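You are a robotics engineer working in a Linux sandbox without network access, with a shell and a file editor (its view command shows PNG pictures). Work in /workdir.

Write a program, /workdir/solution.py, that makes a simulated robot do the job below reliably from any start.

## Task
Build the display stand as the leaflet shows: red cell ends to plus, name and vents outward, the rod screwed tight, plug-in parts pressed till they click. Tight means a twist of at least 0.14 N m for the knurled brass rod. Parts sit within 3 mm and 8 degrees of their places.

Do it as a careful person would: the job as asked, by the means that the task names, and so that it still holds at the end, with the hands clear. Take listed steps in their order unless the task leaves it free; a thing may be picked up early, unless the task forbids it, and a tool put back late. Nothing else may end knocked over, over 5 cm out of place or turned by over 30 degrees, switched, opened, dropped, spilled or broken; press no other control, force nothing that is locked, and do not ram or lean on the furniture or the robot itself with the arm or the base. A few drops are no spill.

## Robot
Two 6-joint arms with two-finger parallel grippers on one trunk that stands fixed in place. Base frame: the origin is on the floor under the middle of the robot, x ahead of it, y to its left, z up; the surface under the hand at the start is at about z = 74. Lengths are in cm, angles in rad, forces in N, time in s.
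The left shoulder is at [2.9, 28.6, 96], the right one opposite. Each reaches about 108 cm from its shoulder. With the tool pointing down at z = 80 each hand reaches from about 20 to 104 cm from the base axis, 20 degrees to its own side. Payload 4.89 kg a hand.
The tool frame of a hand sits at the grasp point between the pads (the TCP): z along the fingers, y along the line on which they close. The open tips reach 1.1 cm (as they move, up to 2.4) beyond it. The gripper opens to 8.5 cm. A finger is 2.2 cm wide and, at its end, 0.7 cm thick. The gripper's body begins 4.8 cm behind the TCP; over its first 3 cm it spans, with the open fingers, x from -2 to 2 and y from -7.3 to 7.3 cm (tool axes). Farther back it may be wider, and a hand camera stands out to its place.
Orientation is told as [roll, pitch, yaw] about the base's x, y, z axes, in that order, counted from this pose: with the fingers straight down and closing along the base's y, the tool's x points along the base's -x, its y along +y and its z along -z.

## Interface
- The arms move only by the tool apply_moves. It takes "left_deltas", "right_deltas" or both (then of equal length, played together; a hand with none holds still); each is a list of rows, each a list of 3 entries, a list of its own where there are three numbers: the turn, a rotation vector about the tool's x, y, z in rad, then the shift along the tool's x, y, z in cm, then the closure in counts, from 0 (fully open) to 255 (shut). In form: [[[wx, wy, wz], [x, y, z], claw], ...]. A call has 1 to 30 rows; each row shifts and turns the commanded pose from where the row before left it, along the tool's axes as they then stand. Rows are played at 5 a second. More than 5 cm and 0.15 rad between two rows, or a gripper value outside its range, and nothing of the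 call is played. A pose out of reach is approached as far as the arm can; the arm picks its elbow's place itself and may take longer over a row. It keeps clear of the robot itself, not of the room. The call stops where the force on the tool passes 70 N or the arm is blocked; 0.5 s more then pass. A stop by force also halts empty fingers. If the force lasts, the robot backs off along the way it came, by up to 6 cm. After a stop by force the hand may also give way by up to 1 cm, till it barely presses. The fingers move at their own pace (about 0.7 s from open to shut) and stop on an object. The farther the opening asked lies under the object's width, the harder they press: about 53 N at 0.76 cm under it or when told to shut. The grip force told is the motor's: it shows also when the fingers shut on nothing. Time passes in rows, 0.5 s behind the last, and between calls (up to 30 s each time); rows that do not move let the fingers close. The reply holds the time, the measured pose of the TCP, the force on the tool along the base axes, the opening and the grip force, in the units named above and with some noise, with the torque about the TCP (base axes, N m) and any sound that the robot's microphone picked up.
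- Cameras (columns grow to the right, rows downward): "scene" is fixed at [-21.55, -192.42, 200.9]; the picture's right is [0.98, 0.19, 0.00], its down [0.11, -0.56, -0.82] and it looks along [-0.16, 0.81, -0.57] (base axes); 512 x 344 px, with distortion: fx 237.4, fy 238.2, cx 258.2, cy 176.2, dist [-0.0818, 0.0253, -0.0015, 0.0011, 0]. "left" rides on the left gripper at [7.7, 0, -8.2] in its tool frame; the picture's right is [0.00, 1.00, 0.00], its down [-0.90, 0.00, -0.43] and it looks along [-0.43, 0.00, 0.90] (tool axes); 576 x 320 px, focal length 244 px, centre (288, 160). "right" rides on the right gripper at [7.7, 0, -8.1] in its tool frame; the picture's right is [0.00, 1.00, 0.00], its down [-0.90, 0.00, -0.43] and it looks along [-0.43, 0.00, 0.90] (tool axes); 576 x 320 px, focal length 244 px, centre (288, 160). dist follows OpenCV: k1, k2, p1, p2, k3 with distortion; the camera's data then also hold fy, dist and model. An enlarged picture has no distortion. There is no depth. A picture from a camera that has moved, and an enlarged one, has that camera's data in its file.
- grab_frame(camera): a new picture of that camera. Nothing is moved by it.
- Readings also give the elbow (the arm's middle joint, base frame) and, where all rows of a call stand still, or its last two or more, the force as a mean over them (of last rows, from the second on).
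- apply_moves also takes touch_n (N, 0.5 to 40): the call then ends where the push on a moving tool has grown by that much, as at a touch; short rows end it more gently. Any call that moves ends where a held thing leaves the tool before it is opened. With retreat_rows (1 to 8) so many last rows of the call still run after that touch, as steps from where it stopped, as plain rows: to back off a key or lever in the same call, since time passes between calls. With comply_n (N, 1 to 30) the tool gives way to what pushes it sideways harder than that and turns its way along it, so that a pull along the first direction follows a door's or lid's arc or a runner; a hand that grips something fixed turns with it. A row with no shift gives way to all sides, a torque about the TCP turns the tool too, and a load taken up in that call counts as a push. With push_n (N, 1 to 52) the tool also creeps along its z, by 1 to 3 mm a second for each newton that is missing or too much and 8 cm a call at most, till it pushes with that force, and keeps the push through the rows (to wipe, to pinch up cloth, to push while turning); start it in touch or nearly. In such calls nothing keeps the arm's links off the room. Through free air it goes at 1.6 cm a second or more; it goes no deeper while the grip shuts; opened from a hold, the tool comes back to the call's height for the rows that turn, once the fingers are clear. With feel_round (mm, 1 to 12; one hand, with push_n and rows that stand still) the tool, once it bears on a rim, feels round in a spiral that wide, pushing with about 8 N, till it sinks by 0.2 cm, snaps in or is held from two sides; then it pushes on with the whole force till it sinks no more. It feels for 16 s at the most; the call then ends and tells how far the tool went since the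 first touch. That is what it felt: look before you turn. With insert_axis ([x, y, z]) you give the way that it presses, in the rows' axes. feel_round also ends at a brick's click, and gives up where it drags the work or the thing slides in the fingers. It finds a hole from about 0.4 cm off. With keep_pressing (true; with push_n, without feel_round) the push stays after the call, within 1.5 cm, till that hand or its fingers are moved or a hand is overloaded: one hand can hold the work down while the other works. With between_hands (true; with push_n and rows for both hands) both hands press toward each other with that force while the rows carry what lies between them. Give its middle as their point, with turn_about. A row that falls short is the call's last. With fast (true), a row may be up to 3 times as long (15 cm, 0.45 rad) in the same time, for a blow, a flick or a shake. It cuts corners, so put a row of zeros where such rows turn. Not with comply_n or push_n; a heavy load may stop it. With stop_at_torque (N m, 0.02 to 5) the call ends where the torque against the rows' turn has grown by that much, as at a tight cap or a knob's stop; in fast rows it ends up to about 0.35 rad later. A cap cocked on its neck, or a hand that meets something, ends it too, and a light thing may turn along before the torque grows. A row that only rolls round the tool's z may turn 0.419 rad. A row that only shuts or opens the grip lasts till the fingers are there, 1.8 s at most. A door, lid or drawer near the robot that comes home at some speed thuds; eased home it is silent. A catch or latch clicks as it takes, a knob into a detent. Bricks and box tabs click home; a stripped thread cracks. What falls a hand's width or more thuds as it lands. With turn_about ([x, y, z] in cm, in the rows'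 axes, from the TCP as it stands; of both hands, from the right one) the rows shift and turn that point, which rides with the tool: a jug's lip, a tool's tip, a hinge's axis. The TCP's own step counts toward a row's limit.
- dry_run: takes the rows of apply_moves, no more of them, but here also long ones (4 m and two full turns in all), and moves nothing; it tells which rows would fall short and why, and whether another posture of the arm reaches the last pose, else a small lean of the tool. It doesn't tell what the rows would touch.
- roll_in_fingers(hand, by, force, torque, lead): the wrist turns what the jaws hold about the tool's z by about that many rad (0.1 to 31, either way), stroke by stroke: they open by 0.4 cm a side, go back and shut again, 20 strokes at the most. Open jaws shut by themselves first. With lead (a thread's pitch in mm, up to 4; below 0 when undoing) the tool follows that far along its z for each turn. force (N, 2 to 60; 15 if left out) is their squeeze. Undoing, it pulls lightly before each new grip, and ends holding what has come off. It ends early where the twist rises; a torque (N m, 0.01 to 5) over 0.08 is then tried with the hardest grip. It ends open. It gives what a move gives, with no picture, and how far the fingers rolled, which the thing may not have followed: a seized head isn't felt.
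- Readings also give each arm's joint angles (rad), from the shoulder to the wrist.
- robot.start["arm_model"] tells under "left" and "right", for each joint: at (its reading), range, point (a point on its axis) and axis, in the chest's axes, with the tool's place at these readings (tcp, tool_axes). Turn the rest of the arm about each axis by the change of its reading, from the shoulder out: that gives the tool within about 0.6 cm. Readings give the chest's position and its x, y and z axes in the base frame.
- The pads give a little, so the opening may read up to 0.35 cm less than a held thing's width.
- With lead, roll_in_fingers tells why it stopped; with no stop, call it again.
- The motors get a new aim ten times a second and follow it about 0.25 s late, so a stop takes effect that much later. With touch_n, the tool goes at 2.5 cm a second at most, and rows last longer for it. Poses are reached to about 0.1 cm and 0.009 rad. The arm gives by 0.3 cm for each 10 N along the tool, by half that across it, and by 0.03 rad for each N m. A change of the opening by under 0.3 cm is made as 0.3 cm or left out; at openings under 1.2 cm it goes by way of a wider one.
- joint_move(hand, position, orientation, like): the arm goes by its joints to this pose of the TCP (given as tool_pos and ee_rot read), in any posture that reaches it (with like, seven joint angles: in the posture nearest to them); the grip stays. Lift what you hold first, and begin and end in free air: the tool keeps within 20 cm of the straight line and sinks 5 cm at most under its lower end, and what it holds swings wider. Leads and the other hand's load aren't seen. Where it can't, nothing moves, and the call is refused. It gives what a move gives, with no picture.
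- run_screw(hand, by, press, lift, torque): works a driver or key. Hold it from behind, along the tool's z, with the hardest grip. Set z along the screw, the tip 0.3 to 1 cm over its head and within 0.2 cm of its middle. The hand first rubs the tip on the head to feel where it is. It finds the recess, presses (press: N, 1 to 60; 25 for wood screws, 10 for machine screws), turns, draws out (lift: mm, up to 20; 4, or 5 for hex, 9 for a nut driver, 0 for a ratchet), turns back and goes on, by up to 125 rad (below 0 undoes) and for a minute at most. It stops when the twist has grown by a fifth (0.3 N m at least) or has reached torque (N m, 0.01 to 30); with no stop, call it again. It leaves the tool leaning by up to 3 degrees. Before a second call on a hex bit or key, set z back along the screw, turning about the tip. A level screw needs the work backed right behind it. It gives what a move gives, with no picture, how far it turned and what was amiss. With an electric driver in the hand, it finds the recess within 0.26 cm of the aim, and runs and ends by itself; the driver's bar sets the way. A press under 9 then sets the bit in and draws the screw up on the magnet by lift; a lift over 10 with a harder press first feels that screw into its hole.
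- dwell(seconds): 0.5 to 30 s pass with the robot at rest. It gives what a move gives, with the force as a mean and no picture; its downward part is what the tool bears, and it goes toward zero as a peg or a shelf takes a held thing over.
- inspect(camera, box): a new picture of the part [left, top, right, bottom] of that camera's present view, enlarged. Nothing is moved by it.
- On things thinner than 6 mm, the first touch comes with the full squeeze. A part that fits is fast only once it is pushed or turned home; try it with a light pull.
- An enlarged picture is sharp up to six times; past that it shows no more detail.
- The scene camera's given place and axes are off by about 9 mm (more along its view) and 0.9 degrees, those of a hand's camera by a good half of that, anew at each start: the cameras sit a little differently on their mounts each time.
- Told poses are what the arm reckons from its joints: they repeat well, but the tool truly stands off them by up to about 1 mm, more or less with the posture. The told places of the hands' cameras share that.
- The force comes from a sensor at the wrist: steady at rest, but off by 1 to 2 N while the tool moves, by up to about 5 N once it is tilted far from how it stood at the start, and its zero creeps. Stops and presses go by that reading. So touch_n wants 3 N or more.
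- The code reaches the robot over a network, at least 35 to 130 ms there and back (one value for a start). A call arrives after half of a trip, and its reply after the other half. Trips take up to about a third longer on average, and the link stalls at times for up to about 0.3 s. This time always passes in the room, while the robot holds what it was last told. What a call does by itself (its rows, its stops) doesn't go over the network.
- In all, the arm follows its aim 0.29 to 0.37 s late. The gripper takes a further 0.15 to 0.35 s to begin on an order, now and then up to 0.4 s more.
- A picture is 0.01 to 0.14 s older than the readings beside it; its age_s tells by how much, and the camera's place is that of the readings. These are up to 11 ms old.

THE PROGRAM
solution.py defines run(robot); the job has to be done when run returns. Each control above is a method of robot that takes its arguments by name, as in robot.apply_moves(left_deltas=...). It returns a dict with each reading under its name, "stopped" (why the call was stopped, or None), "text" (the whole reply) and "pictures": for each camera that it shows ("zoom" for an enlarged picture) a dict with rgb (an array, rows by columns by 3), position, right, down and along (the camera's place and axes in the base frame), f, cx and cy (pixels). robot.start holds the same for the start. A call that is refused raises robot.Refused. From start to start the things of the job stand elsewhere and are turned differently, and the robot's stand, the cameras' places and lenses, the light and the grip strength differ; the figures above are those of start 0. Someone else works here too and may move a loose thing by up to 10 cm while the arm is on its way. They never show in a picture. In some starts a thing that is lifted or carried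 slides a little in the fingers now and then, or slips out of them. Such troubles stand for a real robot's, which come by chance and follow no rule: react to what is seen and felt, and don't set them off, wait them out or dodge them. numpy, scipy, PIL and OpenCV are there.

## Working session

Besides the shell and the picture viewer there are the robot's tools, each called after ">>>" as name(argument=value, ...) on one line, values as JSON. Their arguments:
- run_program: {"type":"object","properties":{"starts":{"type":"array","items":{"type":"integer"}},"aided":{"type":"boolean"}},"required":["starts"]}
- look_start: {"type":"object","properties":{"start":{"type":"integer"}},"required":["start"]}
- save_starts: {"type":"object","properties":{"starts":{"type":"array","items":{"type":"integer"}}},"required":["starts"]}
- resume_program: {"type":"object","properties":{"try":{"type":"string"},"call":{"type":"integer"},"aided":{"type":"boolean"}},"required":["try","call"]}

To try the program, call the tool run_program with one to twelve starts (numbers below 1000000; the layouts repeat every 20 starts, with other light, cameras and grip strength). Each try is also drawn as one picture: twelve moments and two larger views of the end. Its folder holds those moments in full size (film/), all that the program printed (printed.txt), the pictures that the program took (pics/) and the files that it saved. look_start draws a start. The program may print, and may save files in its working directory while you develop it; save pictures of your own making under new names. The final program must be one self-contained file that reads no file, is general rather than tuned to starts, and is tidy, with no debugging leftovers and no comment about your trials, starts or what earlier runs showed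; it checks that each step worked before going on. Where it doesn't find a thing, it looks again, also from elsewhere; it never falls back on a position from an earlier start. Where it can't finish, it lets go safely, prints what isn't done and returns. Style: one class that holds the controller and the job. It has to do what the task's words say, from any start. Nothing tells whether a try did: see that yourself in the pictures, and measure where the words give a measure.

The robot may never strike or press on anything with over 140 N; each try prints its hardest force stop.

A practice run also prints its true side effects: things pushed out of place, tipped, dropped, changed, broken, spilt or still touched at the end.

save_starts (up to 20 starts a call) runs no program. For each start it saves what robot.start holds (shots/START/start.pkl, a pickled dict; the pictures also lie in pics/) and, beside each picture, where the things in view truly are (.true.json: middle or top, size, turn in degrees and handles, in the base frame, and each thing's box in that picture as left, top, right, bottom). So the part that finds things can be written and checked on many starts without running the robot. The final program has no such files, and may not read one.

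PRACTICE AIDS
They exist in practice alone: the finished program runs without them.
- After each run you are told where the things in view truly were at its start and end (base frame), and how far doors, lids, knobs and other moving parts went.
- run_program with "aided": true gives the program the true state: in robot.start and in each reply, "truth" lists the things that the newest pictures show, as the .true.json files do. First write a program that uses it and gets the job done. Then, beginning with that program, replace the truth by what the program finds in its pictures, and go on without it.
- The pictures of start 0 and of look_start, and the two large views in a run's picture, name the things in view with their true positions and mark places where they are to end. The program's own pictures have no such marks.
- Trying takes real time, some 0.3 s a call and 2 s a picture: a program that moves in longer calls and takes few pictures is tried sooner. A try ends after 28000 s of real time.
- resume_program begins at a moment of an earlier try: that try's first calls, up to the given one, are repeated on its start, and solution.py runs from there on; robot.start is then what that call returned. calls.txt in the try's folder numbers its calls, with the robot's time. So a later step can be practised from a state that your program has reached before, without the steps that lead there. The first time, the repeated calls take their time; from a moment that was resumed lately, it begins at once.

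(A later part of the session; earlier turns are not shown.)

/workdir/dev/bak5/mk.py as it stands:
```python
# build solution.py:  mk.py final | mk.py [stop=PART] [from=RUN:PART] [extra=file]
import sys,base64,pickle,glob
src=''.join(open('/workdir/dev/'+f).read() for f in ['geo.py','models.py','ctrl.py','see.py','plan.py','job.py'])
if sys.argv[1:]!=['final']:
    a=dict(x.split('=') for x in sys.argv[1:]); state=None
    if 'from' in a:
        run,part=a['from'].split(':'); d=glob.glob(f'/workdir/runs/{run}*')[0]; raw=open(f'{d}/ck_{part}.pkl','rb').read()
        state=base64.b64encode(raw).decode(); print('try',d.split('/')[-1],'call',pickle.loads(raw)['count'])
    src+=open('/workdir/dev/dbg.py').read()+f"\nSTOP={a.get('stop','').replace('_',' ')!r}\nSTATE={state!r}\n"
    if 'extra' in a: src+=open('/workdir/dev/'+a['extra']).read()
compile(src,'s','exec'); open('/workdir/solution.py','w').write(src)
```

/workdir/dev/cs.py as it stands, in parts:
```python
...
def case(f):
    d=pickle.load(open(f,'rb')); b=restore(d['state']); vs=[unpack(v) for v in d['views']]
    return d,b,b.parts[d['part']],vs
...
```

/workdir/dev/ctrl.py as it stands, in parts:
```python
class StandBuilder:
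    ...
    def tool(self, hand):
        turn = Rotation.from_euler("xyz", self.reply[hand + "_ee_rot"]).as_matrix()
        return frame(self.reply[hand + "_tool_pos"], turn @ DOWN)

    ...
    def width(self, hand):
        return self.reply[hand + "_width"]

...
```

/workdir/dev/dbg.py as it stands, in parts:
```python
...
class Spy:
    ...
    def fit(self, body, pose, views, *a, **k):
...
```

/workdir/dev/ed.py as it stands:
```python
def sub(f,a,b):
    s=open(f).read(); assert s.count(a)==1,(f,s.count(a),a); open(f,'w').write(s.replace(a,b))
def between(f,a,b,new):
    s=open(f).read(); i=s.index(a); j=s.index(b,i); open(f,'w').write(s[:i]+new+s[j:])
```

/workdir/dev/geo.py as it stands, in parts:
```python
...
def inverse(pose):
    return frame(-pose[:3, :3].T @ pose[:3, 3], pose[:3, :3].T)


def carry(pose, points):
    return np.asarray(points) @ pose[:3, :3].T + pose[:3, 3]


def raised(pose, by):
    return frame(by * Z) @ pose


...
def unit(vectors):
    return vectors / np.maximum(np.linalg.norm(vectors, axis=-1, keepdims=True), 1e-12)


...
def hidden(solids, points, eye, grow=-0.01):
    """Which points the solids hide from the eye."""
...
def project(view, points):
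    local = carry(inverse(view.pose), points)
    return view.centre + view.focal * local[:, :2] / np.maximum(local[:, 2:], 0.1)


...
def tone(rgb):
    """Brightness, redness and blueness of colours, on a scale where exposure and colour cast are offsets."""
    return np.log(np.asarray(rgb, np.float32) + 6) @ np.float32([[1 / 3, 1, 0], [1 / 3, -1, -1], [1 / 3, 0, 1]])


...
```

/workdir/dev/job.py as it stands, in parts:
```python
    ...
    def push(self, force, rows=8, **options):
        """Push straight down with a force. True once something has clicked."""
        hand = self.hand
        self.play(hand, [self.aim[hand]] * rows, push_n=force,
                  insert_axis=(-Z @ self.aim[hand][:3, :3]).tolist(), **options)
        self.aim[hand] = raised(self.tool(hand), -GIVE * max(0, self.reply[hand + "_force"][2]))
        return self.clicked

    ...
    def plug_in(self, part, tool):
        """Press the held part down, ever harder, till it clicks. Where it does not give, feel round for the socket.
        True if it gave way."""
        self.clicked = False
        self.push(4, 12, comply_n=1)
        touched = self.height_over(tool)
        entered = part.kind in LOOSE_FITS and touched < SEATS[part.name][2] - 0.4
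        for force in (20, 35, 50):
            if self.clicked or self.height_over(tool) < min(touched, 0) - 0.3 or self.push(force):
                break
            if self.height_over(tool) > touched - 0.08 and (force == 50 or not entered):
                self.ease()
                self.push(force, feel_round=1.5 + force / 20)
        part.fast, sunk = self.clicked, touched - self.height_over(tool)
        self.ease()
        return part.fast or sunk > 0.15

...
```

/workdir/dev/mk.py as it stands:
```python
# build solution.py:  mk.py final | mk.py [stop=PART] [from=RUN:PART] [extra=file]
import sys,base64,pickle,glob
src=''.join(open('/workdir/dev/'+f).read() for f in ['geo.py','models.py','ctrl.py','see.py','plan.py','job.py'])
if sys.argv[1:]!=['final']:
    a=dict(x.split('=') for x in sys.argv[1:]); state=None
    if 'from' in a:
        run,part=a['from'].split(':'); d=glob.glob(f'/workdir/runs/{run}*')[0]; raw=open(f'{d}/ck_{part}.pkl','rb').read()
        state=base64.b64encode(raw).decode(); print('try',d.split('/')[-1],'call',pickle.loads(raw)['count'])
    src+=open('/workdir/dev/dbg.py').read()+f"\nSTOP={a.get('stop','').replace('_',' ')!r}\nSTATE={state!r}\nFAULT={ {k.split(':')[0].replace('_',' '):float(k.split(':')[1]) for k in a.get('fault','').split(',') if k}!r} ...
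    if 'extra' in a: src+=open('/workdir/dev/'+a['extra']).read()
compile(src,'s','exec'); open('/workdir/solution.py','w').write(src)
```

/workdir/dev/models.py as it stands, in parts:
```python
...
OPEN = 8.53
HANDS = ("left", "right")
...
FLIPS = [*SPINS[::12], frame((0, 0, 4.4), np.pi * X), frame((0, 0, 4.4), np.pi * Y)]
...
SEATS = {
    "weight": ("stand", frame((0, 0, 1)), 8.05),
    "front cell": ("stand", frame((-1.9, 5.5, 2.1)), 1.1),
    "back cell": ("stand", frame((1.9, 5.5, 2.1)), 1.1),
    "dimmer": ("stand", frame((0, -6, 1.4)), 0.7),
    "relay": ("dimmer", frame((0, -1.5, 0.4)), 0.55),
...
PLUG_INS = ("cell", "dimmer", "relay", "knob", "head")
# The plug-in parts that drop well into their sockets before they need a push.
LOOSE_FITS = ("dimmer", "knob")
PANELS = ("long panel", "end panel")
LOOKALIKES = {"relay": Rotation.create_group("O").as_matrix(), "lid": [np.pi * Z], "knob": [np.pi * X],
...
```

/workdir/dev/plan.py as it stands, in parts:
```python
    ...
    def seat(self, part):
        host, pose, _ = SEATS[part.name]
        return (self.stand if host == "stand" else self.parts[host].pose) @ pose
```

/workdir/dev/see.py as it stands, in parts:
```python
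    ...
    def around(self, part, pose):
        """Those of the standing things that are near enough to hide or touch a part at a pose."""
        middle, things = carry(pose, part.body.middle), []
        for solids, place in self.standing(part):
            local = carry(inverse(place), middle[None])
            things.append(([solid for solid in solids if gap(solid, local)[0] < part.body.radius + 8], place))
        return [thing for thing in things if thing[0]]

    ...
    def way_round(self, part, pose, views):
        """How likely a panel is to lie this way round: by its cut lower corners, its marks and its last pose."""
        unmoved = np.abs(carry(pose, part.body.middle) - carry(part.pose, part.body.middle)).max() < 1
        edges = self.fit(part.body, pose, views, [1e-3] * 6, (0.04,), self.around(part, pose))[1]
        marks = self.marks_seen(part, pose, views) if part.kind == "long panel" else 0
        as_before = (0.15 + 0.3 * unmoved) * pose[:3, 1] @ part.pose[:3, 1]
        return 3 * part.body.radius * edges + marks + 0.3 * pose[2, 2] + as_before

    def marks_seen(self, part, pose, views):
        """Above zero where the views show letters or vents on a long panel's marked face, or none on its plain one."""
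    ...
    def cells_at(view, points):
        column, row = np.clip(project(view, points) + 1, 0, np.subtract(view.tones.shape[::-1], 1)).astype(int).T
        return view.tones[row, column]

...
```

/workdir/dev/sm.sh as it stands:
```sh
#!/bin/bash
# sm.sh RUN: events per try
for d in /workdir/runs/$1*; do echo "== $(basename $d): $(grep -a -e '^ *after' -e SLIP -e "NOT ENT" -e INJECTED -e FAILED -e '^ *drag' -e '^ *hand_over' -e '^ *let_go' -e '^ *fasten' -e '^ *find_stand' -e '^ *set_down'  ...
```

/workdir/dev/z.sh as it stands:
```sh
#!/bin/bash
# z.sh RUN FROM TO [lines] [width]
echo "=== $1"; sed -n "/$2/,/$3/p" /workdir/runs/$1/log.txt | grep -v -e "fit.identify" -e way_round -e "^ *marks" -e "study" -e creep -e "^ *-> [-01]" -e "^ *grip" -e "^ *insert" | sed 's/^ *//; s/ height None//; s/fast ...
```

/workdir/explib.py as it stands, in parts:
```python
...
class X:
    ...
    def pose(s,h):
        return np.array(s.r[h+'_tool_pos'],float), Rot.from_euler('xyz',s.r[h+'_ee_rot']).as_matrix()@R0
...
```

```bash
cd /workdir/dev; ./z.sh 025_start115 "INJECTED head" "let_go" 24 150; ./z.sh 025_start41 "MISAIM knob" "let_go" 16 150;  ./z.sh 025_start44 "MISAIM knob" "install head" 12 150; ./z.sh 025_start44 "MISAIM rod" "install knob" 30 170 | grep -v "^{"
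```

```text
=== 025_start115
INJECTED head at
#575 t1287 r n8 push20 feel2.5 p[61.77 -8.09 95.07] f[0.0, 0.4, 0.5] w2.41 went: [-0.21, -0.26, -0.34] | stopped in row 8: it sank and bears again, or
NOT ENTERED head
weigh head #579 0.22 0.47 [-.03 -.01 -.8] [. -. -.] true[-.01 .03 1.16] tilt32
rf lid #580 0.88 0.54 [.01 -.028 -.001]
rf rod #581 0.79 0.95 [.012 -.001 .]
settle x5 p[62.14 -8.03 97.25]
#587 t1304 r n12 push4 comp1 p[62.16 -8.03 95.61] f[-0.9, -0.2, 4.6] w2.41 
#588 t1306 r n8 push20 p[62.15 -8.03 95.6] f[-3.7, -1.4, 19.3] w2.41 
#590 t1317 r n8 push20 feel2.5 p[61.74 -8.16 95.09] f[0.3, 0.8, 0.7] w2.41 went: [-0.38, -0.1, -0.52] | stopped in row 8: it sank and bears again, or 
NOT ENTERED head
let_go @592
=== 025_start41
MISAIM knob
settle x2 p[67.13 -2.38 85.83]
#541 t1145 r n12 push4 comp1 p[67.14 -2.39 84.73] f[-0.2, 0.6, 3.4] w2.37 
#542 t1148 r n8 push20 p[67.15 -2.38 84.73] f[-4.1, -1.5, 19.8] w2.37 
#543 t1150 r n8 push35 p[67.22 -2.38 84.61] f[-4.5, -3.6, 35.1] w2.4 
#544 t1152 r n8 push50 p[67.18 -2.35 83.32] f[-11.1, -4.1, 49.6] w2.37 
NOT ENTERED knob
weigh knob #548 0.28 -0.74 [.02 . .01] [. . -.] true[-.01 -. 1.68] tilt1
rf lid #549 0.93 0.29 [.032 -.008 -.002]
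rf dimmer #550 0.57 -0.92 [.006 -.002 .]
settle x1 p[66.98 -2.4 85.56]
#552 t1162 r n12 push4 comp1 p[66.99 -2.35 83.82] f[0.4, 0.5, 0.4] w2.37 
#553 t1164 r n8 push20 p[67.02 -2.33 83.32] f[-4.4, -2.7, 19.1] w2.37 
NOT ENTERED knob
let_go @555
=== 025_start44
MISAIM knob
settle x1 p[62.21 -13.27 85.9]
#574 t1298 r n12 push4 comp1 p[62.17 -13.27 84.95] f[-1.2, 1.3, 5.1] w2.37 
#575 t1300 r n8 push20 p[62.19 -13.28 84.95] f[-5.4, 0.8, 21.4] w2.37 
#577 t1306 r n8 push20 feel2.5 p[62.17 -13.49 84.16] f[0.7, 1.6, 2.5] w2.37 went: [-0.01, -0.2, -0.8] | heard: snap | stopped in row 8: it sank and be
gl knob #581 0.30 0.71 [-.008 -.016 -.]
after knob height -0.000 fast True true[-.09 .05 .06] tilt0
install head @581
=== 025_start44
MISAIM rod
settle x2 p[62. -8.2 92.62]
#502 t969 r n15 push4 comp1 p[62.07 -8.1 91.72] f[-0.4, 0.8, 3.1] w1.05 
screw @503
#504 t1036 roll_ r n0 by20 forc30 torq0.22 lead1.25 p[62.05 -8.12 91.32] f[-0.3, 1.2, 0.2] w1.59 fingers rolled: 17.977 | strokes: 7
#505 t1102 roll_ r n0 by20 forc30 torq0.22 lead1.25 p[61.99 -8.18 91.15] f[-0.3, 1.1, -0.1] w1.59 fingers rolled: 15.708 | strokes: 6
#506 t1176 roll_ r n0 by20 forc30 torq0.22 lead1.25 p[62.05 -8.1 91.05] f[0.0, 1.0, -0.1] w1.59 fingers rolled: 7.645 | strokes: 8 | stopped: it turns too hard, or the st
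-> False 717s
gl rod #509 0.81 0.87 [-.012 -.008 -.]
after rod height -0.000  true[-.07 .02 -.01] tilt0
found rod <[62.09 -8.14 83.25] 0> height 0.005 true[-.09 .04 -.01] tilt0
fasten rod @515
gl rod #518 0.79 0.85 [-.013 -.015 -.]
gl rod #521 0.79 0.83 [-.052 .005 -.001]
screw @521
#522 t1214 roll_ r n0 by20 forc30 torq0.22 lead1.25 p[62.14 -8.08 91.11] f[-0.2, 0.8, 0.3] w1.71 fingers rolled: 0.628 | strokes: 2 | stopped: the twist at the wrist rose
after rod height 0.004 fast True true[-.02 .02 -.01] tilt0
install knob @524
```

```bash
cd /workdir/dev; python3 - <<'E'
from ed import *
sub('job.py','''        entered = part.kind in LOOSE_FITS and touched < SEATS[part.name][2] - 0.4
''','')
sub('job.py',' > touched - 0.08 and (force == 50 or not entered):',' > touched - 0.08:')
sub('models.py','''# The plug-in parts that drop well into their sockets before they need a push.
LOOSE_FITS = ("dimmer", "knob")
''','')
E
cat > x1.py <<'E'
_restore = restore
def restore(robot, state):
    b = _restore(robot, state); b.reply = robot.start
    b.aim = {h: b.tool(h) for h in HANDS}; b.claw = {h: int(round(255 * (1 - b.width(h) / OPEN))) for h in HANDS}
    b.parts["head"].pose = raised(b.seat(b.parts["head"]), 0.7); b.lost = "head"
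    return b
E
ls ../runs/025_start115/ck_head*; python3 mk.py stop=none from=025_start115:$(basename $(ls ../runs/025_start115/ck_head* | head -1) .pkl | sed 's/ck_//') extra=x1.py
```

```text
../runs/025_start115/ck_head_550.pkl
../runs/025_start115/ck_head_598.pkl
try 025_start115 call 550
```

>>> resume_program(try="023_start115", call=516, aided=true)

```text
start 115: the program ran to its end; ended at 1272 s after 81 calls; force stops 0; side effects: none; picture: runs/026_start115/film.png
truly, at the start (base frame, cm): ballast weight middle [58.9, 8.5, 75.7], turned -44.0 degrees; name panel middle [67.0, 17.5, 77.1], turned -90.0 degrees; vent panel middle [72.0, 17.5, 77.1], turned -90.0 degrees; end panel middle [77.0, 23.0, 77.1], turned -90.0 degrees; end panel middle [77.0, 11.5, 77.1], turned -90.0 degrees; stand lid middle [71.5, -34.5, 75.8], turned -90.0 degrees; brass flange middle [60.0, -25.0, 75.4], turned -90.0 degrees; green cell middle [44.3, 16.4, 74.7], turned -106.0 degrees; green cell middle [51.0, 8.5, 75.6], turned 15.0 degrees; dimmer board middle [52.9, 20.7, 76.0], turned -19.0 degrees; orange relay middle [63.9, 27.8, 75.7], turned -178.0 degrees; knurled brass rod middle [61.9, -38.7, 75.8], turned -114.0 degrees; padded rod head middle [62.1, -43.1, 75.8], turned -169.0 degrees; dimmer knob middle [47.6, -39.8, 75.3], turned -90.0 degrees; stand floor middle [62.0, -8.0, 79.4], turned -90.0 degrees; blue project board middle [64.5, -8.0, 74.9], turned -90.0 degrees
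truly, at the end (base frame, cm): name panel middle [57.3, -7.9, 78.1], turned -90.0 degrees; end panel middle [62.0, 1.6, 78.1], turned 0.0 degrees; end panel middle [62.1, -17.6, 78.1], turned 180.0 degrees; stand lid middle [62.0, -7.9, 81.2], turned -90.0 degrees; brass flange middle [62.1, -8.0, 82.6], turned -109.0 degrees; knurled brass rod middle [62.1, -8.0, 88.1], turned 4.0 degrees; padded rod head middle [62.1, -8.0, 93.1], turned -30.0 degrees; dimmer knob middle [62.1, -12.7, 81.8], turned -164.0 degrees
The stand is built.
real 488s
```

```bash
cd /workdir/dev; grep -a -e found -e "^ *->" -e plan -e push -e after ../runs/026_start115/log.txt | sed 's/^ *//' | cut -c1-140
python3 mk.py stop=none fault=all:0.2,long_panel:0.4,end_panel:0.3,lid:0.4 seed=11
```

```text
-> 0.04 <[58.26 -8.21 83.3] 90> 14s
-> 1.09 <[51.13 -6.4 76.55] 180> 15s
found head <[51.13 -6.4 76.55] 180> height None true[.07 .1 .15] tilt180
plan head -> step right rest w2.4 take<[49.85 -6.28 77.92] 150> give<[44.75 -6.03 76.56] 120> 144s
after head height None fast False true[-.04 .22 3.97] tilt87
-> 0.89 <[45.06 -7.24 75.29] 90> 19s
found head <[45.06 -7.24 75.29] 90> height None true[.09 .03 -.09] tilt90
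plan head -> step right rest w2.4 take<[46.38 -9.56 77.11] 135> give<[44.6 -6.71 76.74] 135> 
after head height None fast False true[-.53 .49 4.01] tilt5
-> 1.12 <[45.39 -7.58 74.07] 0> 13s
found head <[45.39 -7.58 74.07] 0> height None true[.11 .08 -.07] tilt0
plan head -> step right seat w2.4 take<[45.39 -7.58 76.78] 180> give<[61.96 -7.98 95.01] 180> 
#624 t1258 apply r n12 push4 comp1 p[61.89 -7.97 95.66] f[-0.6, 0.2, 2.6] w2.35 
#625 t1261 apply r n8 push20 p[61.86 -7.97 95.37] f[-3.3, -1.4, 20.0] w2.41 
#626 t1263 apply r n8 push35 p[61.91 -7.96 94.61] f[-3.3, -2.5, 31.7] w2.35 heard: snap
after head height -0.000 fast True true[.2 . -.09] tilt0
```

>>> run_program(starts=[50,51,52,54,55,56,57,58], aided=true)

```text
start 50: the program ran to its end; ended at 1171 s after 575 calls; force stops 0; side effects: none; picture: runs/027_start50/film.png
truly, at the start (base frame, cm): ballast weight middle [56.7, 2.5, 75.7], turned -72.0 degrees; name panel middle [72.0, 22.5, 77.1], turned -90.0 degrees; vent panel middle [77.0, 22.5, 77.1], turned -90.0 degrees; end panel middle [82.0, 28.0, 77.1], turned -90.0 degrees; end panel middle [82.0, 16.5, 77.1], turned -90.0 degrees; stand lid middle [76.5, -29.5, 75.8], turned -90.0 degrees; brass flange middle [65.0, -20.0, 75.4], turned -90.0 degrees; green cell middle [55.8, 13.9, 75.6], turned -116.0 degrees; green cell middle [61.3, 14.6, 75.6], turned 75.0 degrees; dimmer board middle [49.0, 26.4, 75.1], turned -173.0 degrees; orange relay middle [73.6, 34.7, 75.7], turned -147.0 degrees; knurled brass rod middle [67.8, -34.0, 76.1], turned -41.0 degrees; padded rod head middle [61.5, -37.2, 75.8], turned -161.0 degrees; stand floor middle [67.0, -3.0, 79.4], turned -90.0 degrees; blue project board middle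 [69.5, -3.0, 74.9], turned -90.0 degrees; stand leaflet middle [97.1, -2.7, 87.3], turned -90.0 degrees
truly, at the end (base frame, cm): ballast weight middle [67.0, -3.1, 76.7], turned -145.0 degrees; name panel middle [62.2, -3.0, 78.1], turned -90.0 degrees; vent panel middle [71.9, -3.0, 78.1], turned -90.0 degrees; end panel middle [67.0, 6.6, 78.1], turned 0.0 degrees; end panel middle [67.0, -12.6, 78.1], turned -180.0 degrees; stand lid middle [67.0, -3.0, 81.2], turned -90.0 degrees; brass flange middle [67.1, -3.0, 82.6], turned -87.0 degrees; green cell middle [68.9, 2.5, 77.0], turned -91.0 degrees; green cell middle [65.1, 2.5, 77.0], turned -90.0 degrees; dimmer board middle [67.0, -9.0, 79.0], turned -90.0 degrees; orange relay middle [67.0, -10.5, 77.6], turned 90.0 degrees; knurled brass rod middle [67.0, -3.0, 88.1], turned 161.0 degrees; padded rod head middle [67.0, -3.0, 93.1], turned -145.0 degrees; dimmer knob middle [67.0, -7.7, 81.8], turned 119.0 degrees
Trouble: the front cell slipped out of the fingers.
Trouble: the back cell slipped out of the fingers.
Trouble: the dimmer slipped out of the fingers.
Trouble: the name panel slipped out of the fingers.
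The stand is built.
real 2953s

start 51: the program ran to its end; ended at 1302 s after 669 calls; force stops 0; side effects: none; picture: runs/027_start51/film.png
truly, at the start (base frame, cm): ballast weight middle [51.4, -10.8, 75.7], turned 37.0 degrees; name panel middle [67.0, 17.5, 77.1], turned -90.0 degrees; vent panel middle [72.0, 17.5, 77.1], turned -90.0 degrees; end panel middle [77.0, 23.0, 77.1], turned -90.0 degrees; end panel middle [77.0, 11.5, 77.1], turned -90.0 degrees; stand lid middle [72.3, -44.3, 75.8], turned 89.0 degrees; brass flange middle [60.0, -25.0, 75.4], turned -90.0 degrees; green cell middle [51.0, 3.0, 75.6], turned 116.0 degrees; orange relay middle [70.1, 33.8, 74.7], turned -160.0 degrees; knurled brass rod middle [62.5, -34.5, 75.8], turned -43.0 degrees; padded rod head middle [61.1, -39.2, 75.8], turned -63.0 degrees; dimmer knob middle [49.7, -36.9, 75.7], turned -166.0 degrees; blue t-shirt middle [79.7, 47.4, 78.4], its own corners (two of the hem, then the upper outer ends) [[78.9, 56.7, 74.3], [81.6, 46.3, 74.2], [66.9, 55.4, 75.2], [85.7, 54.2, 74.1]], the middle of its top edge [76.6, 36.3, 74.5], 12% lying open; stand floor middle [62.0, -8.0, 79.4], turned -90.0 degrees; blue project board middle [64.5, -8.0, 74.9], turned -90.0 degrees
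truly, at the end (base frame, cm): ballast weight middle [62.1, -8.0, 76.7], turned -7.0 degrees; name panel middle [57.3, -7.9, 78.1], turned -90.0 degrees; vent panel middle [66.9, -8.0, 78.1], turned -90.0 degrees; end panel middle [62.0, 1.6, 78.1], turned -180.0 degrees; end panel middle [62.2, -17.6, 78.1], turned -180.0 degrees; stand lid middle [62.1, -8.0, 81.2], turned -90.0 degrees; brass flange middle [62.1, -8.1, 82.6], turned -41.0 degrees; green cell middle [64.0, -2.5, 77.0], turned -90.0 degrees; orange relay middle [62.1, -15.5, 77.6], turned -90.0 degrees; knurled brass rod middle [62.1, -8.0, 88.1], turned 125.0 degrees; padded rod head middle [62.1, -8.0, 93.1], turned -58.0 degrees; dimmer knob middle [62.1, -12.7, 81.8], turned 132.0 degrees
Trouble: the dimmer slipped out of the fingers.
Trouble: the relay slipped out of the fingers.
Trouble: the name panel slipped out of the fingers.
Trouble: the name panel slipped out of the fingers.
Trouble: the lid slipped out of the fingers.
The stand is built.
real 3353s

start 52: the program ran to its end; ended at 1568 s after 794 calls; force stops 0; side effects: none; picture: runs/027_start52/film.png
truly, at the start (base frame, cm): ballast weight middle [61.1, 12.4, 75.7], turned -173.0 degrees; name panel middle [77.0, 22.5, 77.1], turned -90.0 degrees; vent panel middle [82.0, 22.5, 77.1], turned -90.0 degrees; end panel middle [87.0, 28.0, 77.1], turned -90.0 degrees; end panel middle [87.0, 16.5, 77.1], turned -90.0 degrees; stand lid middle [81.5, -29.5, 75.8], turned -90.0 degrees; brass flange middle [70.0, -20.0, 75.4], turned -90.0 degrees; green cell middle [61.9, 3.1, 75.6], turned 163.0 degrees; green cell middle [67.4, 13.6, 75.6], turned -174.0 degrees; dimmer board middle [52.9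, 29.7, 75.1], turned -60.0 degrees; orange relay middle [75.8, 36.0, 75.7], turned -10.0 degrees; knurled brass rod middle [66.5, -50.8, 75.0], turned -31.0 degrees; padded rod head middle [71.2, -35.7, 75.8], turned 178.0 degrees; dimmer knob middle [54.3, -29.2, 74.8], turned 92.0 degrees; stand floor middle [72.0, -3.0, 79.4], turned -90.0 degrees; blue project board middle [74.5, -3.0, 74.9], turned -90.0 degrees
truly, at the end (base frame, cm): ballast weight middle [72.1, -3.0, 76.7], turned -120.0 degrees; name panel middle [67.3, -3.0, 78.1], turned -90.0 degrees; vent panel middle [76.9, -3.0, 78.1], turned -90.0 degrees; end panel middle [72.1, 6.6, 78.1], turned 180.0 degrees; end panel middle [72.0, -12.6, 78.1], turned 0.0 degrees; stand lid middle [72.1, -3.0, 81.2], turned -90.0 degrees; brass flange middle [72.1, -3.1, 82.6], turned -86.0 degrees; green cell middle [74.0, 2.5, 77.0], turned -90.0 degrees; green cell middle [70.2, 2.5, 77.0], turned -90.0 degrees; dimmer board middle [72.1, -9.0, 79.0], turned -90.0 degrees; orange relay middle [72.1, -10.5, 77.5], turned -91.0 degrees; knurled brass rod middle [72.1, -3.0, 88.1], turned 40.0 degrees; padded rod head middle [72.1, -3.0, 93.1], turned 169.0 degrees; dimmer knob middle [72.1, -7.7, 81.8], turned 13.0 degrees
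Trouble: the front cell slipped out of the fingers.
Trouble: the back cell slipped out of the fingers.
Trouble: the relay slipped out of the fingers.
Trouble: the vent panel slipped out of the fingers.
The stand is built.
real 3976s

start 54: the program ran to its end; ended at 1225 s after 595 calls; force stops 0; side effects: none; picture: runs/027_start54/film.png
truly, at the start (base frame, cm): ballast weight middle [60.0, 13.3, 75.7], turned -66.0 degrees; name panel middle [72.0, 22.5, 77.1], turned -90.0 degrees; vent panel middle [77.0, 22.5, 77.1], turned -90.0 degrees; end panel middle [82.0, 28.0, 77.1], turned -90.0 degrees; end panel middle [82.0, 16.5, 77.1], turned -90.0 degrees; stand lid middle [77.4, -34.5, 75.8], turned -85.0 degrees; brass flange middle [65.0, -20.0, 75.4], turned -90.0 degrees; green cell middle [54.0, 21.3, 75.6], turned 26.0 degrees; dimmer board middle [53.9, 31.0, 75.9], turned 105.0 degrees; orange relay middle [72.6, 35.2, 75.7], turned -133.0 degrees; knurled brass rod middle [67.3, -42.9, 75.4], turned -104.0 degrees; padded rod head middle [65.9, -25.6, 75.8], turned 97.0 degrees; stand floor middle [67.0, -3.0, 79.4], turned -90.0 degrees; blue project board middle [69.5, -3.0, 74.9], turned -90.0 degrees; blue t-shirt middle [84.7, 52.4, 78.4], its own corners (two of the hem, then the upper outer ends) [[83.9, 61.7, 74.3], [86.6, 51.4, 74.2], [71.9, 60.4, 75.2], [90.7, 59.2, 74.1]], the middle of its top edge [81.6, 41.3, 74.5], 12% lying open
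truly, at the end (base frame, cm): ballast weight middle [67.1, -3.0, 76.7], turned -4.0 degrees; name panel middle [62.3, -3.1, 78.1], turned -90.0 degrees; vent panel middle [71.8, -2.9, 78.1], turned -90.0 degrees; end panel middle [67.0, 6.5, 78.1], turned -180.0 degrees; end panel middle [67.0, -12.7, 78.1], turned 0.0 degrees; stand lid middle [67.1, -3.0, 81.2], turned -91.0 degrees; brass flange middle [67.0, -3.0, 82.6], turned -79.0 degrees; green cell middle [65.1, 2.5, 77.0], turned -90.0 degrees; dimmer board middle [67.1, -9.0, 79.0], turned -89.0 degrees; orange relay middle [67.1, -10.5, 77.6], turned 91.0 degrees; knurled brass rod middle [67.1, -3.0, 88.1], turned -162.0 degrees; padded rod head middle [67.1, -3.0, 93.1], turned 101.0 degrees; dimmer knob middle [67.1, -7.7, 81.8], turned -85.0 degrees
Trouble: the vent panel slipped out of the fingers.
Trouble: the vent panel slipped out of the fingers.
Trouble: the right panel slipped out of the fingers.
Trouble: the lid slipped out of the fingers.
Trouble: the flange slipped out of the fingers.
Trouble: the rod slipped out of the fingers.
The stand is built.
real 3112s

start 55: the program ran to its end; ended at 1883 s after 812 calls; force stops 0; side effects: none; picture: runs/027_start55/film.png
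truly, at the start (base frame, cm): ballast weight middle [58.9, 8.5, 75.7], turned -44.0 degrees; name panel middle [67.0, 17.5, 77.1], turned -90.0 degrees; vent panel middle [72.0, 17.5, 77.1], turned -90.0 degrees; end panel middle [77.0, 23.0, 77.1], turned -90.0 degrees; end panel middle [77.0, 11.5, 77.1], turned -90.0 degrees; stand lid middle [71.5, -34.5, 75.8], turned -90.0 degrees; brass flange middle [60.0, -25.0, 75.4], turned -90.0 degrees; green cell middle [44.3, 16.4, 74.7], turned -106.0 degrees; green cell middle [51.0, 8.5, 75.6], turned 15.0 degrees; dimmer board middle [52.9, 20.7, 76.0], turned -19.0 degrees; orange relay middle [63.9, 27.8, 75.7], turned -178.0 degrees; knurled brass rod middle [61.9, -38.7, 75.8], turned -114.0 degrees; padded rod head middle [62.1, -43.1, 75.8], turned -169.0 degrees; dimmer knob middle [47.6, -39.8, 75.3], turned -90.0 degrees; stand floor middle [62.0, -8.0, 79.4], turned -90.0 degrees; blue project board middle [64.5, -8.0, 74.9], turned -90.0 degrees
truly, at the end (base frame, cm): ballast weight middle [62.0, -7.9, 76.7], turned -101.0 degrees; name panel middle [57.2, -8.0, 78.1], turned -90.0 degrees; vent panel middle [66.8, -8.0, 78.1], turned -90.0 degrees; end panel middle [62.1, 1.7, 78.1], turned 0.0 degrees; end panel middle [61.5, -18.7, 77.4], turned -130.0 degrees; stand lid middle [61.9, -7.9, 81.2], turned -90.0 degrees; brass flange middle [62.0, -7.9, 82.6], turned -88.0 degrees; green cell middle [63.9, -2.4, 77.0], turned -90.0 degrees; green cell middle [60.1, -2.4, 77.0], turned -90.0 degrees; dimmer board middle [62.0, -13.9, 79.0], turned -90.0 degrees; orange relay middle [62.0, -15.4, 77.5], turned -87.0 degrees; knurled brass rod middle [62.0, -7.9, 88.1], turned 19.0 degrees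; padded rod head middle [62.0, -7.9, 93.1], turned -153.0 degrees; dimmer knob middle [62.0, -12.6, 81.8], turned -152.0 degrees
Trouble: the name panel slipped out of the fingers.
Trouble: the right panel slipped out of the fingers.
FAILED right panel the right panel does not go in
Not fitted: right panel.
real 5248s

start 56: the program ran to its end; ended at 1253 s after 607 calls; force stops 0; side effects: none; picture: runs/027_start56/film.png
truly, at the start (base frame, cm): ballast weight middle [65.2, 15.7, 75.7], turned 35.0 degrees; name panel middle [82.0, 22.5, 77.1], turned -90.0 degrees; vent panel middle [87.0, 22.5, 77.1], turned -90.0 degrees; end panel middle [92.0, 28.0, 77.1], turned -90.0 degrees; end panel middle [92.0, 16.5, 77.1], turned -90.0 degrees; stand lid middle [84.6, -41.1, 75.8], turned 158.0 degrees; brass flange middle [75.0, -20.0, 75.4], turned -90.0 degrees; green cell middle [67.2, 3.6, 75.6], turned 125.0 degrees; green cell middle [68.1, 10.5, 75.6], turned -168.0 degrees; dimmer board middle [50.2, 12.1, 75.1], turned 112.0 degrees; orange relay middle [79.2, 27.4, 75.7], turned 89.0 degrees; knurled brass rod middle [84.3, -21.2, 75.8], turned -140.0 degrees; padded rod head middle [95.1, -25.6, 75.8], turned 20.0 degrees; dimmer knob middle [65.8, -31.2, 75.7], turned 114.0 degrees; stand floor middle [77.0, -3.0, 79.4], turned -90.0 degrees; blue project board middle [79.5, -3.0, 74.9], turned -90.0 degrees
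truly, at the end (base frame, cm): ballast weight middle [77.2, -3.0, 76.7], turned 97.0 degrees; name panel middle [72.3, -3.1, 78.1], turned -90.0 degrees; vent panel middle [81.9, -3.1, 78.1], turned 90.0 degrees; end panel middle [77.1, 6.5, 78.1], turned 0.0 degrees; end panel middle [77.1, -12.7, 78.1], turned -180.0 degrees; stand lid middle [77.1, -3.1, 81.2], turned -90.0 degrees; brass flange middle [77.1, -3.1, 82.6], turned -50.0 degrees; green cell middle [75.2, 2.4, 77.0], turned -90.0 degrees; green cell middle [79.0, 2.4, 77.0], turned -90.0 degrees; dimmer board middle [77.1, -9.1, 79.0], turned -90.0 degrees; orange relay middle [77.1, -10.6, 77.6], turned 90.0 degrees; knurled brass rod middle [77.1, -3.1, 88.1], turned -113.0 degrees; padded rod head middle [77.1, -3.1, 93.1], turned -2.0 degrees; dimmer knob middle [77.1, -7.8, 81.8], turned 35.0 degrees
Trouble: the vent panel slipped out of the fingers.
Trouble: the lid slipped out of the fingers.
Trouble: the rod slipped out of the fingers.
The stand is built.
real 3242s

start 57: the program ran to its end; ended at 1062 s after 558 calls; force stops 0; side effects: none; picture: runs/027_start57/film.png
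truly, at the start (base frame, cm): ballast weight middle [50.9, 1.5, 75.7], turned -123.0 degrees; name panel middle [67.0, 17.5, 77.1], turned -90.0 degrees; vent panel middle [72.0, 17.5, 77.1], turned -90.0 degrees; end panel middle [77.0, 23.0, 77.1], turned -90.0 degrees; end panel middle [77.0, 11.5, 77.1], turned -90.0 degrees; stand lid middle [71.5, -34.5, 75.8], turned -90.0 degrees; brass flange middle [60.0, -25.0, 75.4], turned -90.0 degrees; green cell middle [53.6, 9.8, 75.6], turned -179.0 degrees; green cell middle [52.5, -8.1, 75.6], turned -120.0 degrees; orange relay middle [64.6, 37.4, 74.8], turned 165.0 degrees; knurled brass rod middle [80.3, -36.4, 75.4], turned -28.0 degrees; padded rod head middle [57.3, -45.2, 75.8], turned 78.0 degrees; dimmer knob middle [52.7, -27.9, 75.7], turned -27.0 degrees; stand floor middle [62.0, -8.0, 79.4], turned -90.0 degrees; blue project board middle [64.5, -8.0, 74.9], turned -90.0 degrees; blue t-shirt middle [79.8, 47.3, 78.4], its own corners (two of the hem, then the upper outer ends) [[79.0, 56.7, 74.3], [81.6, 46.3, 74.2], [66.9, 55.4, 75.2], [85.7, 54.2, 74.1]], the middle of its top edge [76.6, 36.3, 74.5], 12% lying open
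truly, at the end (base frame, cm): ballast weight middle [62.1, -8.0, 76.7], turned -180.0 degrees; name panel middle [57.3, -7.9, 78.1], turned -90.0 degrees; vent panel middle [66.9, -8.0, 78.1], turned -90.0 degrees; end panel middle [62.1, 1.6, 78.1], turned 0.0 degrees; end panel middle [62.1, -17.6, 78.1], turned -180.0 degrees; stand lid middle [62.1, -8.0, 81.2], turned -90.0 degrees; brass flange middle [62.0, -8.0, 82.6], turned -86.0 degrees; green cell middle [64.0, -2.5, 77.0], turned -90.0 degrees; green cell middle [60.2, -2.5, 77.0], turned -90.0 degrees; orange relay middle [62.0, -15.5, 77.6], turned -91.0 degrees; knurled brass rod middle [62.1, -8.0, 88.1], turned -176.0 degrees; padded rod head middle [62.1, -8.0, 93.1], turned 82.0 degrees; dimmer knob middle [62.1, -12.7, 81.8], turned -100.0 degrees
Trouble: the back cell slipped out of the fingers.
Trouble: the dimmer slipped out of the fingers.
Trouble: the vent panel slipped out of the fingers.
Trouble: the right panel slipped out of the fingers.
The stand is built.
real 2916s

start 58: the program ran to its end; ended at 1136 s after 563 calls; force stops 0; side effects: none; picture: runs/027_start58/film.png
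truly, at the start (base frame, cm): ballast weight middle [48.7, 17.5, 75.7], turned -102.0 degrees; name panel middle [62.0, 27.5, 77.1], turned -90.0 degrees; vent panel middle [67.0, 27.5, 77.1], turned -90.0 degrees; end panel middle [72.0, 33.0, 77.1], turned -90.0 degrees; end panel middle [72.0, 21.5, 77.1], turned -90.0 degrees; stand lid middle [65.8, -26.5, 75.8], turned 93.0 degrees; brass flange middle [55.0, -15.0, 75.4], turned -90.0 degrees; dimmer board middle [39.8, 32.6, 75.4], turned -27.0 degrees; orange relay middle [63.5, 40.4, 75.7], turned -72.0 degrees; knurled brass rod middle [56.0, -37.1, 75.6], turned -162.0 degrees; padded rod head middle [51.9, -35.9, 75.8], turned 51.0 degrees; dimmer knob middle [44.1, -23.7, 75.7], turned 17.0 degrees; stand floor middle [57.0, 2.0, 79.4], turned -90.0 degrees; blue project board middle [59.5, 2.0, 74.9], turned -90.0 degrees; blue t-shirt middle [74.8, 57.3, 78.4], its own corners (two of the hem, then the upper outer ends) [[74.0, 66.7, 74.3], [76.6, 56.3, 74.2], [61.9, 65.4, 75.2], [80.7, 64.2, 74.1]], the middle of its top edge [71.6, 46.3, 74.5], 12% lying open; stand leaflet middle [88.0, 2.0, 87.3], turned -90.0 degrees
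truly, at the end (base frame, cm): name panel middle [52.3, 2.0, 78.1], turned -90.0 degrees; vent panel middle [61.8, 1.9, 78.1], turned -90.0 degrees; end panel middle [57.0, 11.6, 78.1], turned 0.0 degrees; end panel middle [57.0, -7.6, 78.1], turned 0.0 degrees; stand lid middle [57.0, 1.9, 81.2], turned -90.0 degrees; brass flange middle [57.1, 1.9, 82.6], turned -38.0 degrees; orange relay middle [57.0, -5.6, 77.6], turned 90.0 degrees; knurled brass rod middle [57.0, 1.9, 88.1], turned 50.0 degrees; padded rod head middle [57.0, 1.9, 93.1], turned 63.0 degrees; dimmer knob middle [57.0, -2.8, 81.8], turned -60.0 degrees; blue t-shirt middle [74.8, 57.3, 78.4], its own corners (two of the hem, then the upper outer ends) [[74.0, 66.7, 74.3], [76.6, 56.3, 74.2], [61.9, 65.4, 75.2], [80.7, 64.2, 74.1]], the middle of its top edge [71.6, 46.3, 74.5], 12% lying open
The stand is built.
real 3029s
```

```bash
cd /workdir/dev; ./sm.sh 027 | cut -c1-520; sed -n '/install vent panel/,/install left/p' ../runs/027_start56/log.txt | grep -a -e marks -e found -e plan -e INJ -e SLIP -e after -e hand_over | sed 's/^ *//' | cut -c1-130; ls ../runs/027_start56/case*long*
```

```text
== 027_start50: .weight; INJECTED frontC at [-3. 9.2 8.8]; SLIP frontC [-3. 9.2 8.8]; .frontC; INJECTED backC at [1.9 5.5 3.8]; SLIP backC [1.9 5.5 3.8]; fasten backC; .backC^0.681; .backC; dn; .dimmer?; INJECTED dimmer at [-2.3 -5.1 9.8]; SLIP dimmer [-2.3 -5.1 9.9]; .dimmer; INJECTED nameP at [5. 25.5 6.2]; SLIP nameP [5. 25.5 6.2]; .nameP; dn; .rod?; .rod; 
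== 027_start51: .weight; dn; INJECTED dimmer at [-16.5 13.5 4.2]; SLIP dimmer [-16.5 13.5 4.2]; drag dimmer; .dimmer?; dn; .dimmer?; .dimmer; dn; SLIP relay [-3.5 22.9 7.8]; dn; .relay?; .relay; SLIP nameP [5. 25.5 6.3]; INJECTED nameP at [5.1 25.5 13.2]; SLIP nameP [5.1 25.4 13.1]; .nameP; INJECTED lid at [4.2 -14.8 10.8]; SLIP lid [4.2 -14.7 10.8]; .lid; dn; .rod?; .rod; NOT ENTERED knob; NOT ENTERED knob; let_go; dn; .knob?; .knob; 
== 027_start52: .weight; .frontC?; INJECTED frontC at [-2.8 6.4 8.8]; SLIP frontC [-2.8 6.4 8.8]; dn; .frontC?; .frontC; INJECTED backC at [1.3 5.5 8.7]; SLIP backC [1.3 5.6 8.7]; dn; .backC?; .backC; dn; .dimmer?; .dimmer; INJECTED relay at [1.6 12.1 12.7]; SLIP relay [1.5 12.1 12.6]; drag relay; .relay?; drag relay; .relay?; drag relay; .relay?; drag relay; .relay?; dn; .relay?; dn; .relay?; .relay; INJECTED ventP at [5.5 3.3 10.5]; SLIP ventP [5.5 3.3 10.4]; .ventP; dn; .rod?; INJECTED rod at [. . 14.5]; .rod^0.
== 027_start54: .weight; dn; .dimmer?; .dimmer; INJECTED ventP at [5.8 5.1 10.1]; SLIP ventP [5.8 5.1 10.]; SLIP ventP [8.5 3.4 8.9]; .ventP; INJECTED rightP at [4.2 -1.3 14.2]; SLIP rightP [4.2 -1.3 14.2]; hand_over rightP; .rightP; INJECTED lid at [-. -. 10.6]; SLIP lid [. .1 10.6]; .lid; INJECTED flange at [-. -. 10.2]; SLIP flange [.1 -.1 10.2]; .flange; dn; INJECTED rod at [-16.1 -3.9 8.]; SLIP rod [-16.1 -4. 8.]; .rod; 
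== 027_start55: .weight; dn; .dimmer?; .dimmer; INJECTED nameP at [-3.6 3. 14.2]; SLIP nameP [-3.7 3. 14.2]; hand_over nameP; .nameP; INJECTED rightP at [-. -9.6 11.1]; SLIP rightP [.1 -9.6 11.1]; drag rightP; .rightP?; drag rightP; .rightP?; drag rightP; .rightP?; drag rightP; .rightP?; drag rightP; .rightP?; drag rightP; .rightP?; drag rightP; .rightP?; drag rightP; .rightP?; drag rightP; .rightP?; drag rightP; .rightP?; drag rightP; .rightP?; drag rightP; .rightP?; drag rightP; .rightP?; FAILED rightP the right 
== 027_start56: .weight; dn; .dimmer?; .dimmer; dn; .relay?; .relay; INJECTED ventP at [5.8 5.1 10.1]; SLIP ventP [5.7 5.1 10.1]; .ventP; INJECTED lid at [-. -. 10.6]; SLIP lid [-. -.1 10.6]; .lid; dn; .rod?; INJECTED rod at [-. -. 17.4]; SLIP rod [-. -. 17.4]; dn; .rod?; dn; .rod?; .rod; 
== 027_start57: .weight; INJECTED backC at [-8.4 17.9 4.8]; SLIP backC [-8.4 17.9 4.7]; .backC; dn; INJECTED dimmer at [-19. 25.9 4.4]; SLIP dimmer [-19. 25.9 4.4]; dn; .dimmer?; .dimmer; INJECTED ventP at [10. 25.5 6.3]; SLIP ventP [10. 25.5 6.3]; .ventP; INJECTED rightP at [-. -9.6 8.2]; SLIP rightP [. -9.6 8.2]; .rightP; dn; .rod?; find_stand; .rod; 
== 027_start58: .weight; dn; .dimmer?; dn; .dimmer?; .dimmer?; dn; .dimmer?; .dimmer; dn; .rod?; .rod; 
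marks 0.42 y [. -1. -.]
found vent panel <[87.06 22.43 74.84] 0> height None true[-.06 .07 .06] tilt0
plan vent panel -> step left seat w0.6 take<[87.05 25.73 79.68] 180> give<[81.9 .23 80.67] 180> 
INJECTED vent panel at [5.8 5.1 10.1]
SLIP vent panel [5.7 5.1 10.1]
marks 0.34 y [-. 1. .]
found vent panel <[83.72 6.01 74.9] 0> height None true[-.02 -.01 -.] tilt0
plan vent panel -> step left seat w0.6 take<[83.73 2.58 79.74] 175> give<[81.9 .35 80.67] 175> 
after vent panel height 0.000 fast False true[.07 -.02 .06] tilt0
../runs/027_start56/case_0237_id_longpanel.pkl
../runs/027_start56/case_0263_id_longpanel.pkl
../runs/027_start56/case_0282_id_longpanel.pkl
```

```bash
cd /workdir/dev; export OMP_NUM_THREADS=1 OPENBLAS_NUM_THREADS=1; cat > t29.py <<'E'
from cs import *
ims=[]
for f in ['../runs/027_start56/case_0263_id_longpanel.pkl','../runs/027_start56/case_0282_id_longpanel.pkl']:
    d,b,p,vs=case(f); r=d['result']; print('prior y',p.pose[:3,1].round(2))
    for fl in FLIPS:
        q=r.pose@fl
        print(q[:3,1].round(1),q[2,2].round(1),'way %.2f edges %.3f'%(b.way_round(p,q,vs),b.fit(p.body,q,vs,[1e-3]*6,(0.04,),b.around(p,q))[1]),[round(b.marks_seen(p,q,[v]),2) for v in vs],[unit(carry(inverse(q),v.pose[:3,3])-p.body.middle)[0].round(2) for v in vs])
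    ims.append(np.hstack([cv2.resize(np.uint8(np.clip(v.image,0,255))[::-1,::-1,::-1],(420,233)) for v in vs[:3]]))
cv2.imwrite('/workdir/pics/v.png',np.vstack(ims))
E
python3 t29.py | sed 's/np.float64//g'
```

```text
prior y [ 0. -1.  0.]
[ 0. -1. -0.] 1.0 way 27.92 edges 0.952 [(0.0), (0.41), (0.0)] [(0.19), (0.72), (0.2)]
[-0.  1.  0.] 1.0 way 26.19 edges 0.952 [(0.0), (-0.41), (0.0)] [(-0.19), (-0.72), (-0.2)]
[-0.  1.  0.] -1.0 way 25.71 edges 0.927 [(0.0), (0.41), (0.0)] [(0.19), (0.72), (0.2)]
[ 0. -1. -0.] -1.0 way 25.85 edges 0.929 [(0.0), (-0.41), (0.0)] [(-0.19), (-0.72), (-0.2)]
prior y [ 0.01 -1.   -0.  ]
[-0.  1.  0.] 1.0 way 27.65 edges 0.967 [(0.0), (0.33), (0.0)] [(-0.2), (-0.64), (-0.19)]
[ 0. -1. -0.] 1.0 way 27.28 edges 0.967 [(0.0), (-0.33), (0.0)] [(0.2), (0.64), (0.19)]
[ 0. -1. -0.] -1.0 way 26.29 edges 0.929 [(0.0), (0.33), (0.0)] [(-0.2), (-0.64), (-0.19)]
[-0.  1.  0.] -1.0 way 25.32 edges 0.929 [(0.0), (-0.33), (0.0)] [(0.2), (0.64), (0.19)]
```

View /workdir/pics/v.png

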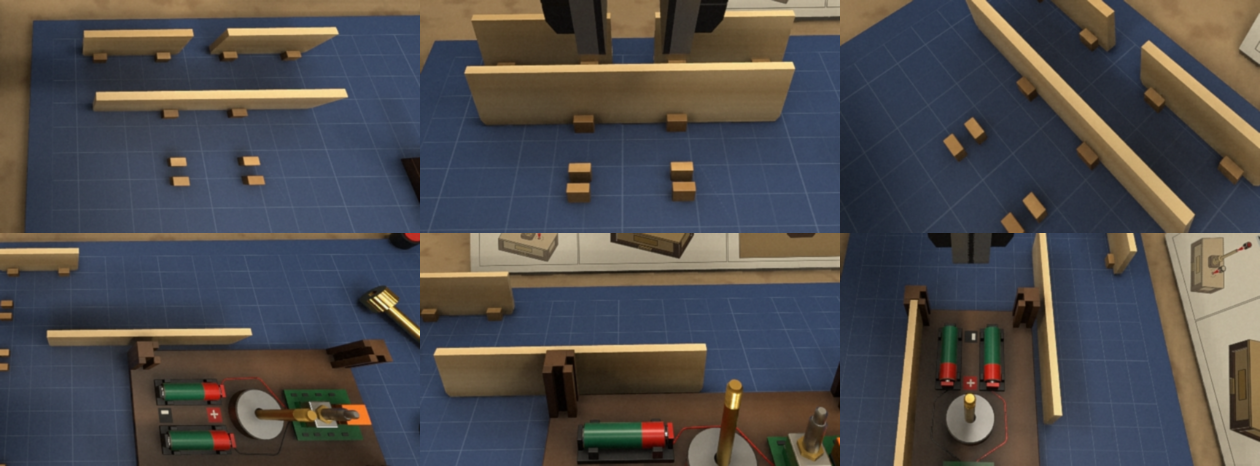

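```bash
cd /workdir/dev; export OMP_NUM_THREADS=1 OPENBLAS_NUM_THREADS=1; cat > t30.py <<'E'
from cs import *
rows=[]
for f in sorted(glob.glob('../runs/02[0-9]*/case_*_id_longpanel.pkl')):
    try: d,b,p,vs=case(f)
    except Exception as e: continue
    r=d['result']
    if r.rating<0.7: continue
    pose=r.pose@FLIPS[1] if '027_start56/case_0282' in f else r.pose
    screens=b.around(p,pose)
    for view in vs:
        way=unit(carry(inverse(pose),view.pose[:3,3])-p.body.middle); c=[]
        for h in (1.8,2.0,2.2,2.4,2.6):
            band=carry(pose,[(0.3*np.sign(way[0]),y,h) for y in np.linspace(-3,3,120)])
            seen=b.cells_at(view,band)>=0
            for solids,place in screens: seen&=~hidden(solids,carry(inverse(place),band),carry(inverse(place),view.pose[:3,3]),0.1)
            if abs(way[0])>0.3 and seen.mean()>0.5:
                col,row=project(view,band[seen]).astype(int).T; l=tone(view.image[row,col])[:,0]
                c.append([np.median(np.abs(l[8:]-l[:-8]))]+[np.median(np.abs(l[2*k:]+l[:-2*k]-2*l[k:-k])) for k in (4,6,8)])
        if c: rows.append((f[8:-17],p.name,way[0]<0,np.max(c,0)))
for n in ('name panel','vent panel'):
    for m in (True,False):
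        R=[r for r in rows if r[1]==n and r[2]==m]; a=np.array([r[3] for r in R])
        if len(a): print(n,'marked' if m else 'plain',len(a),'min',a.min(0).round(3),'med',np.median(a,0).round(3),'max',a.max(0).round(3),R[(a[:,2].argmin() if m else a[:,2].argmax())][0])
E
python3 t30.py
```

```text
name panel marked 96 min [0.195 0.329 0.309 0.326] med [0.347 0.736 0.632 0.613] max [0.507 1.237 0.967 0.9  ] 027_start55/case_0233
vent panel marked 29 min [0.069 0.079 0.087 0.072] med [1.116 0.924 1.265 2.01 ] max [1.324 1.066 1.456 2.398] 027_start54/case_0277
vent panel plain 60 min [0.008 0.009 0.011 0.008] med [0.024 0.023 0.025 0.026] max [0.076 0.068 0.1   0.114] 027_start56/case_0282
```

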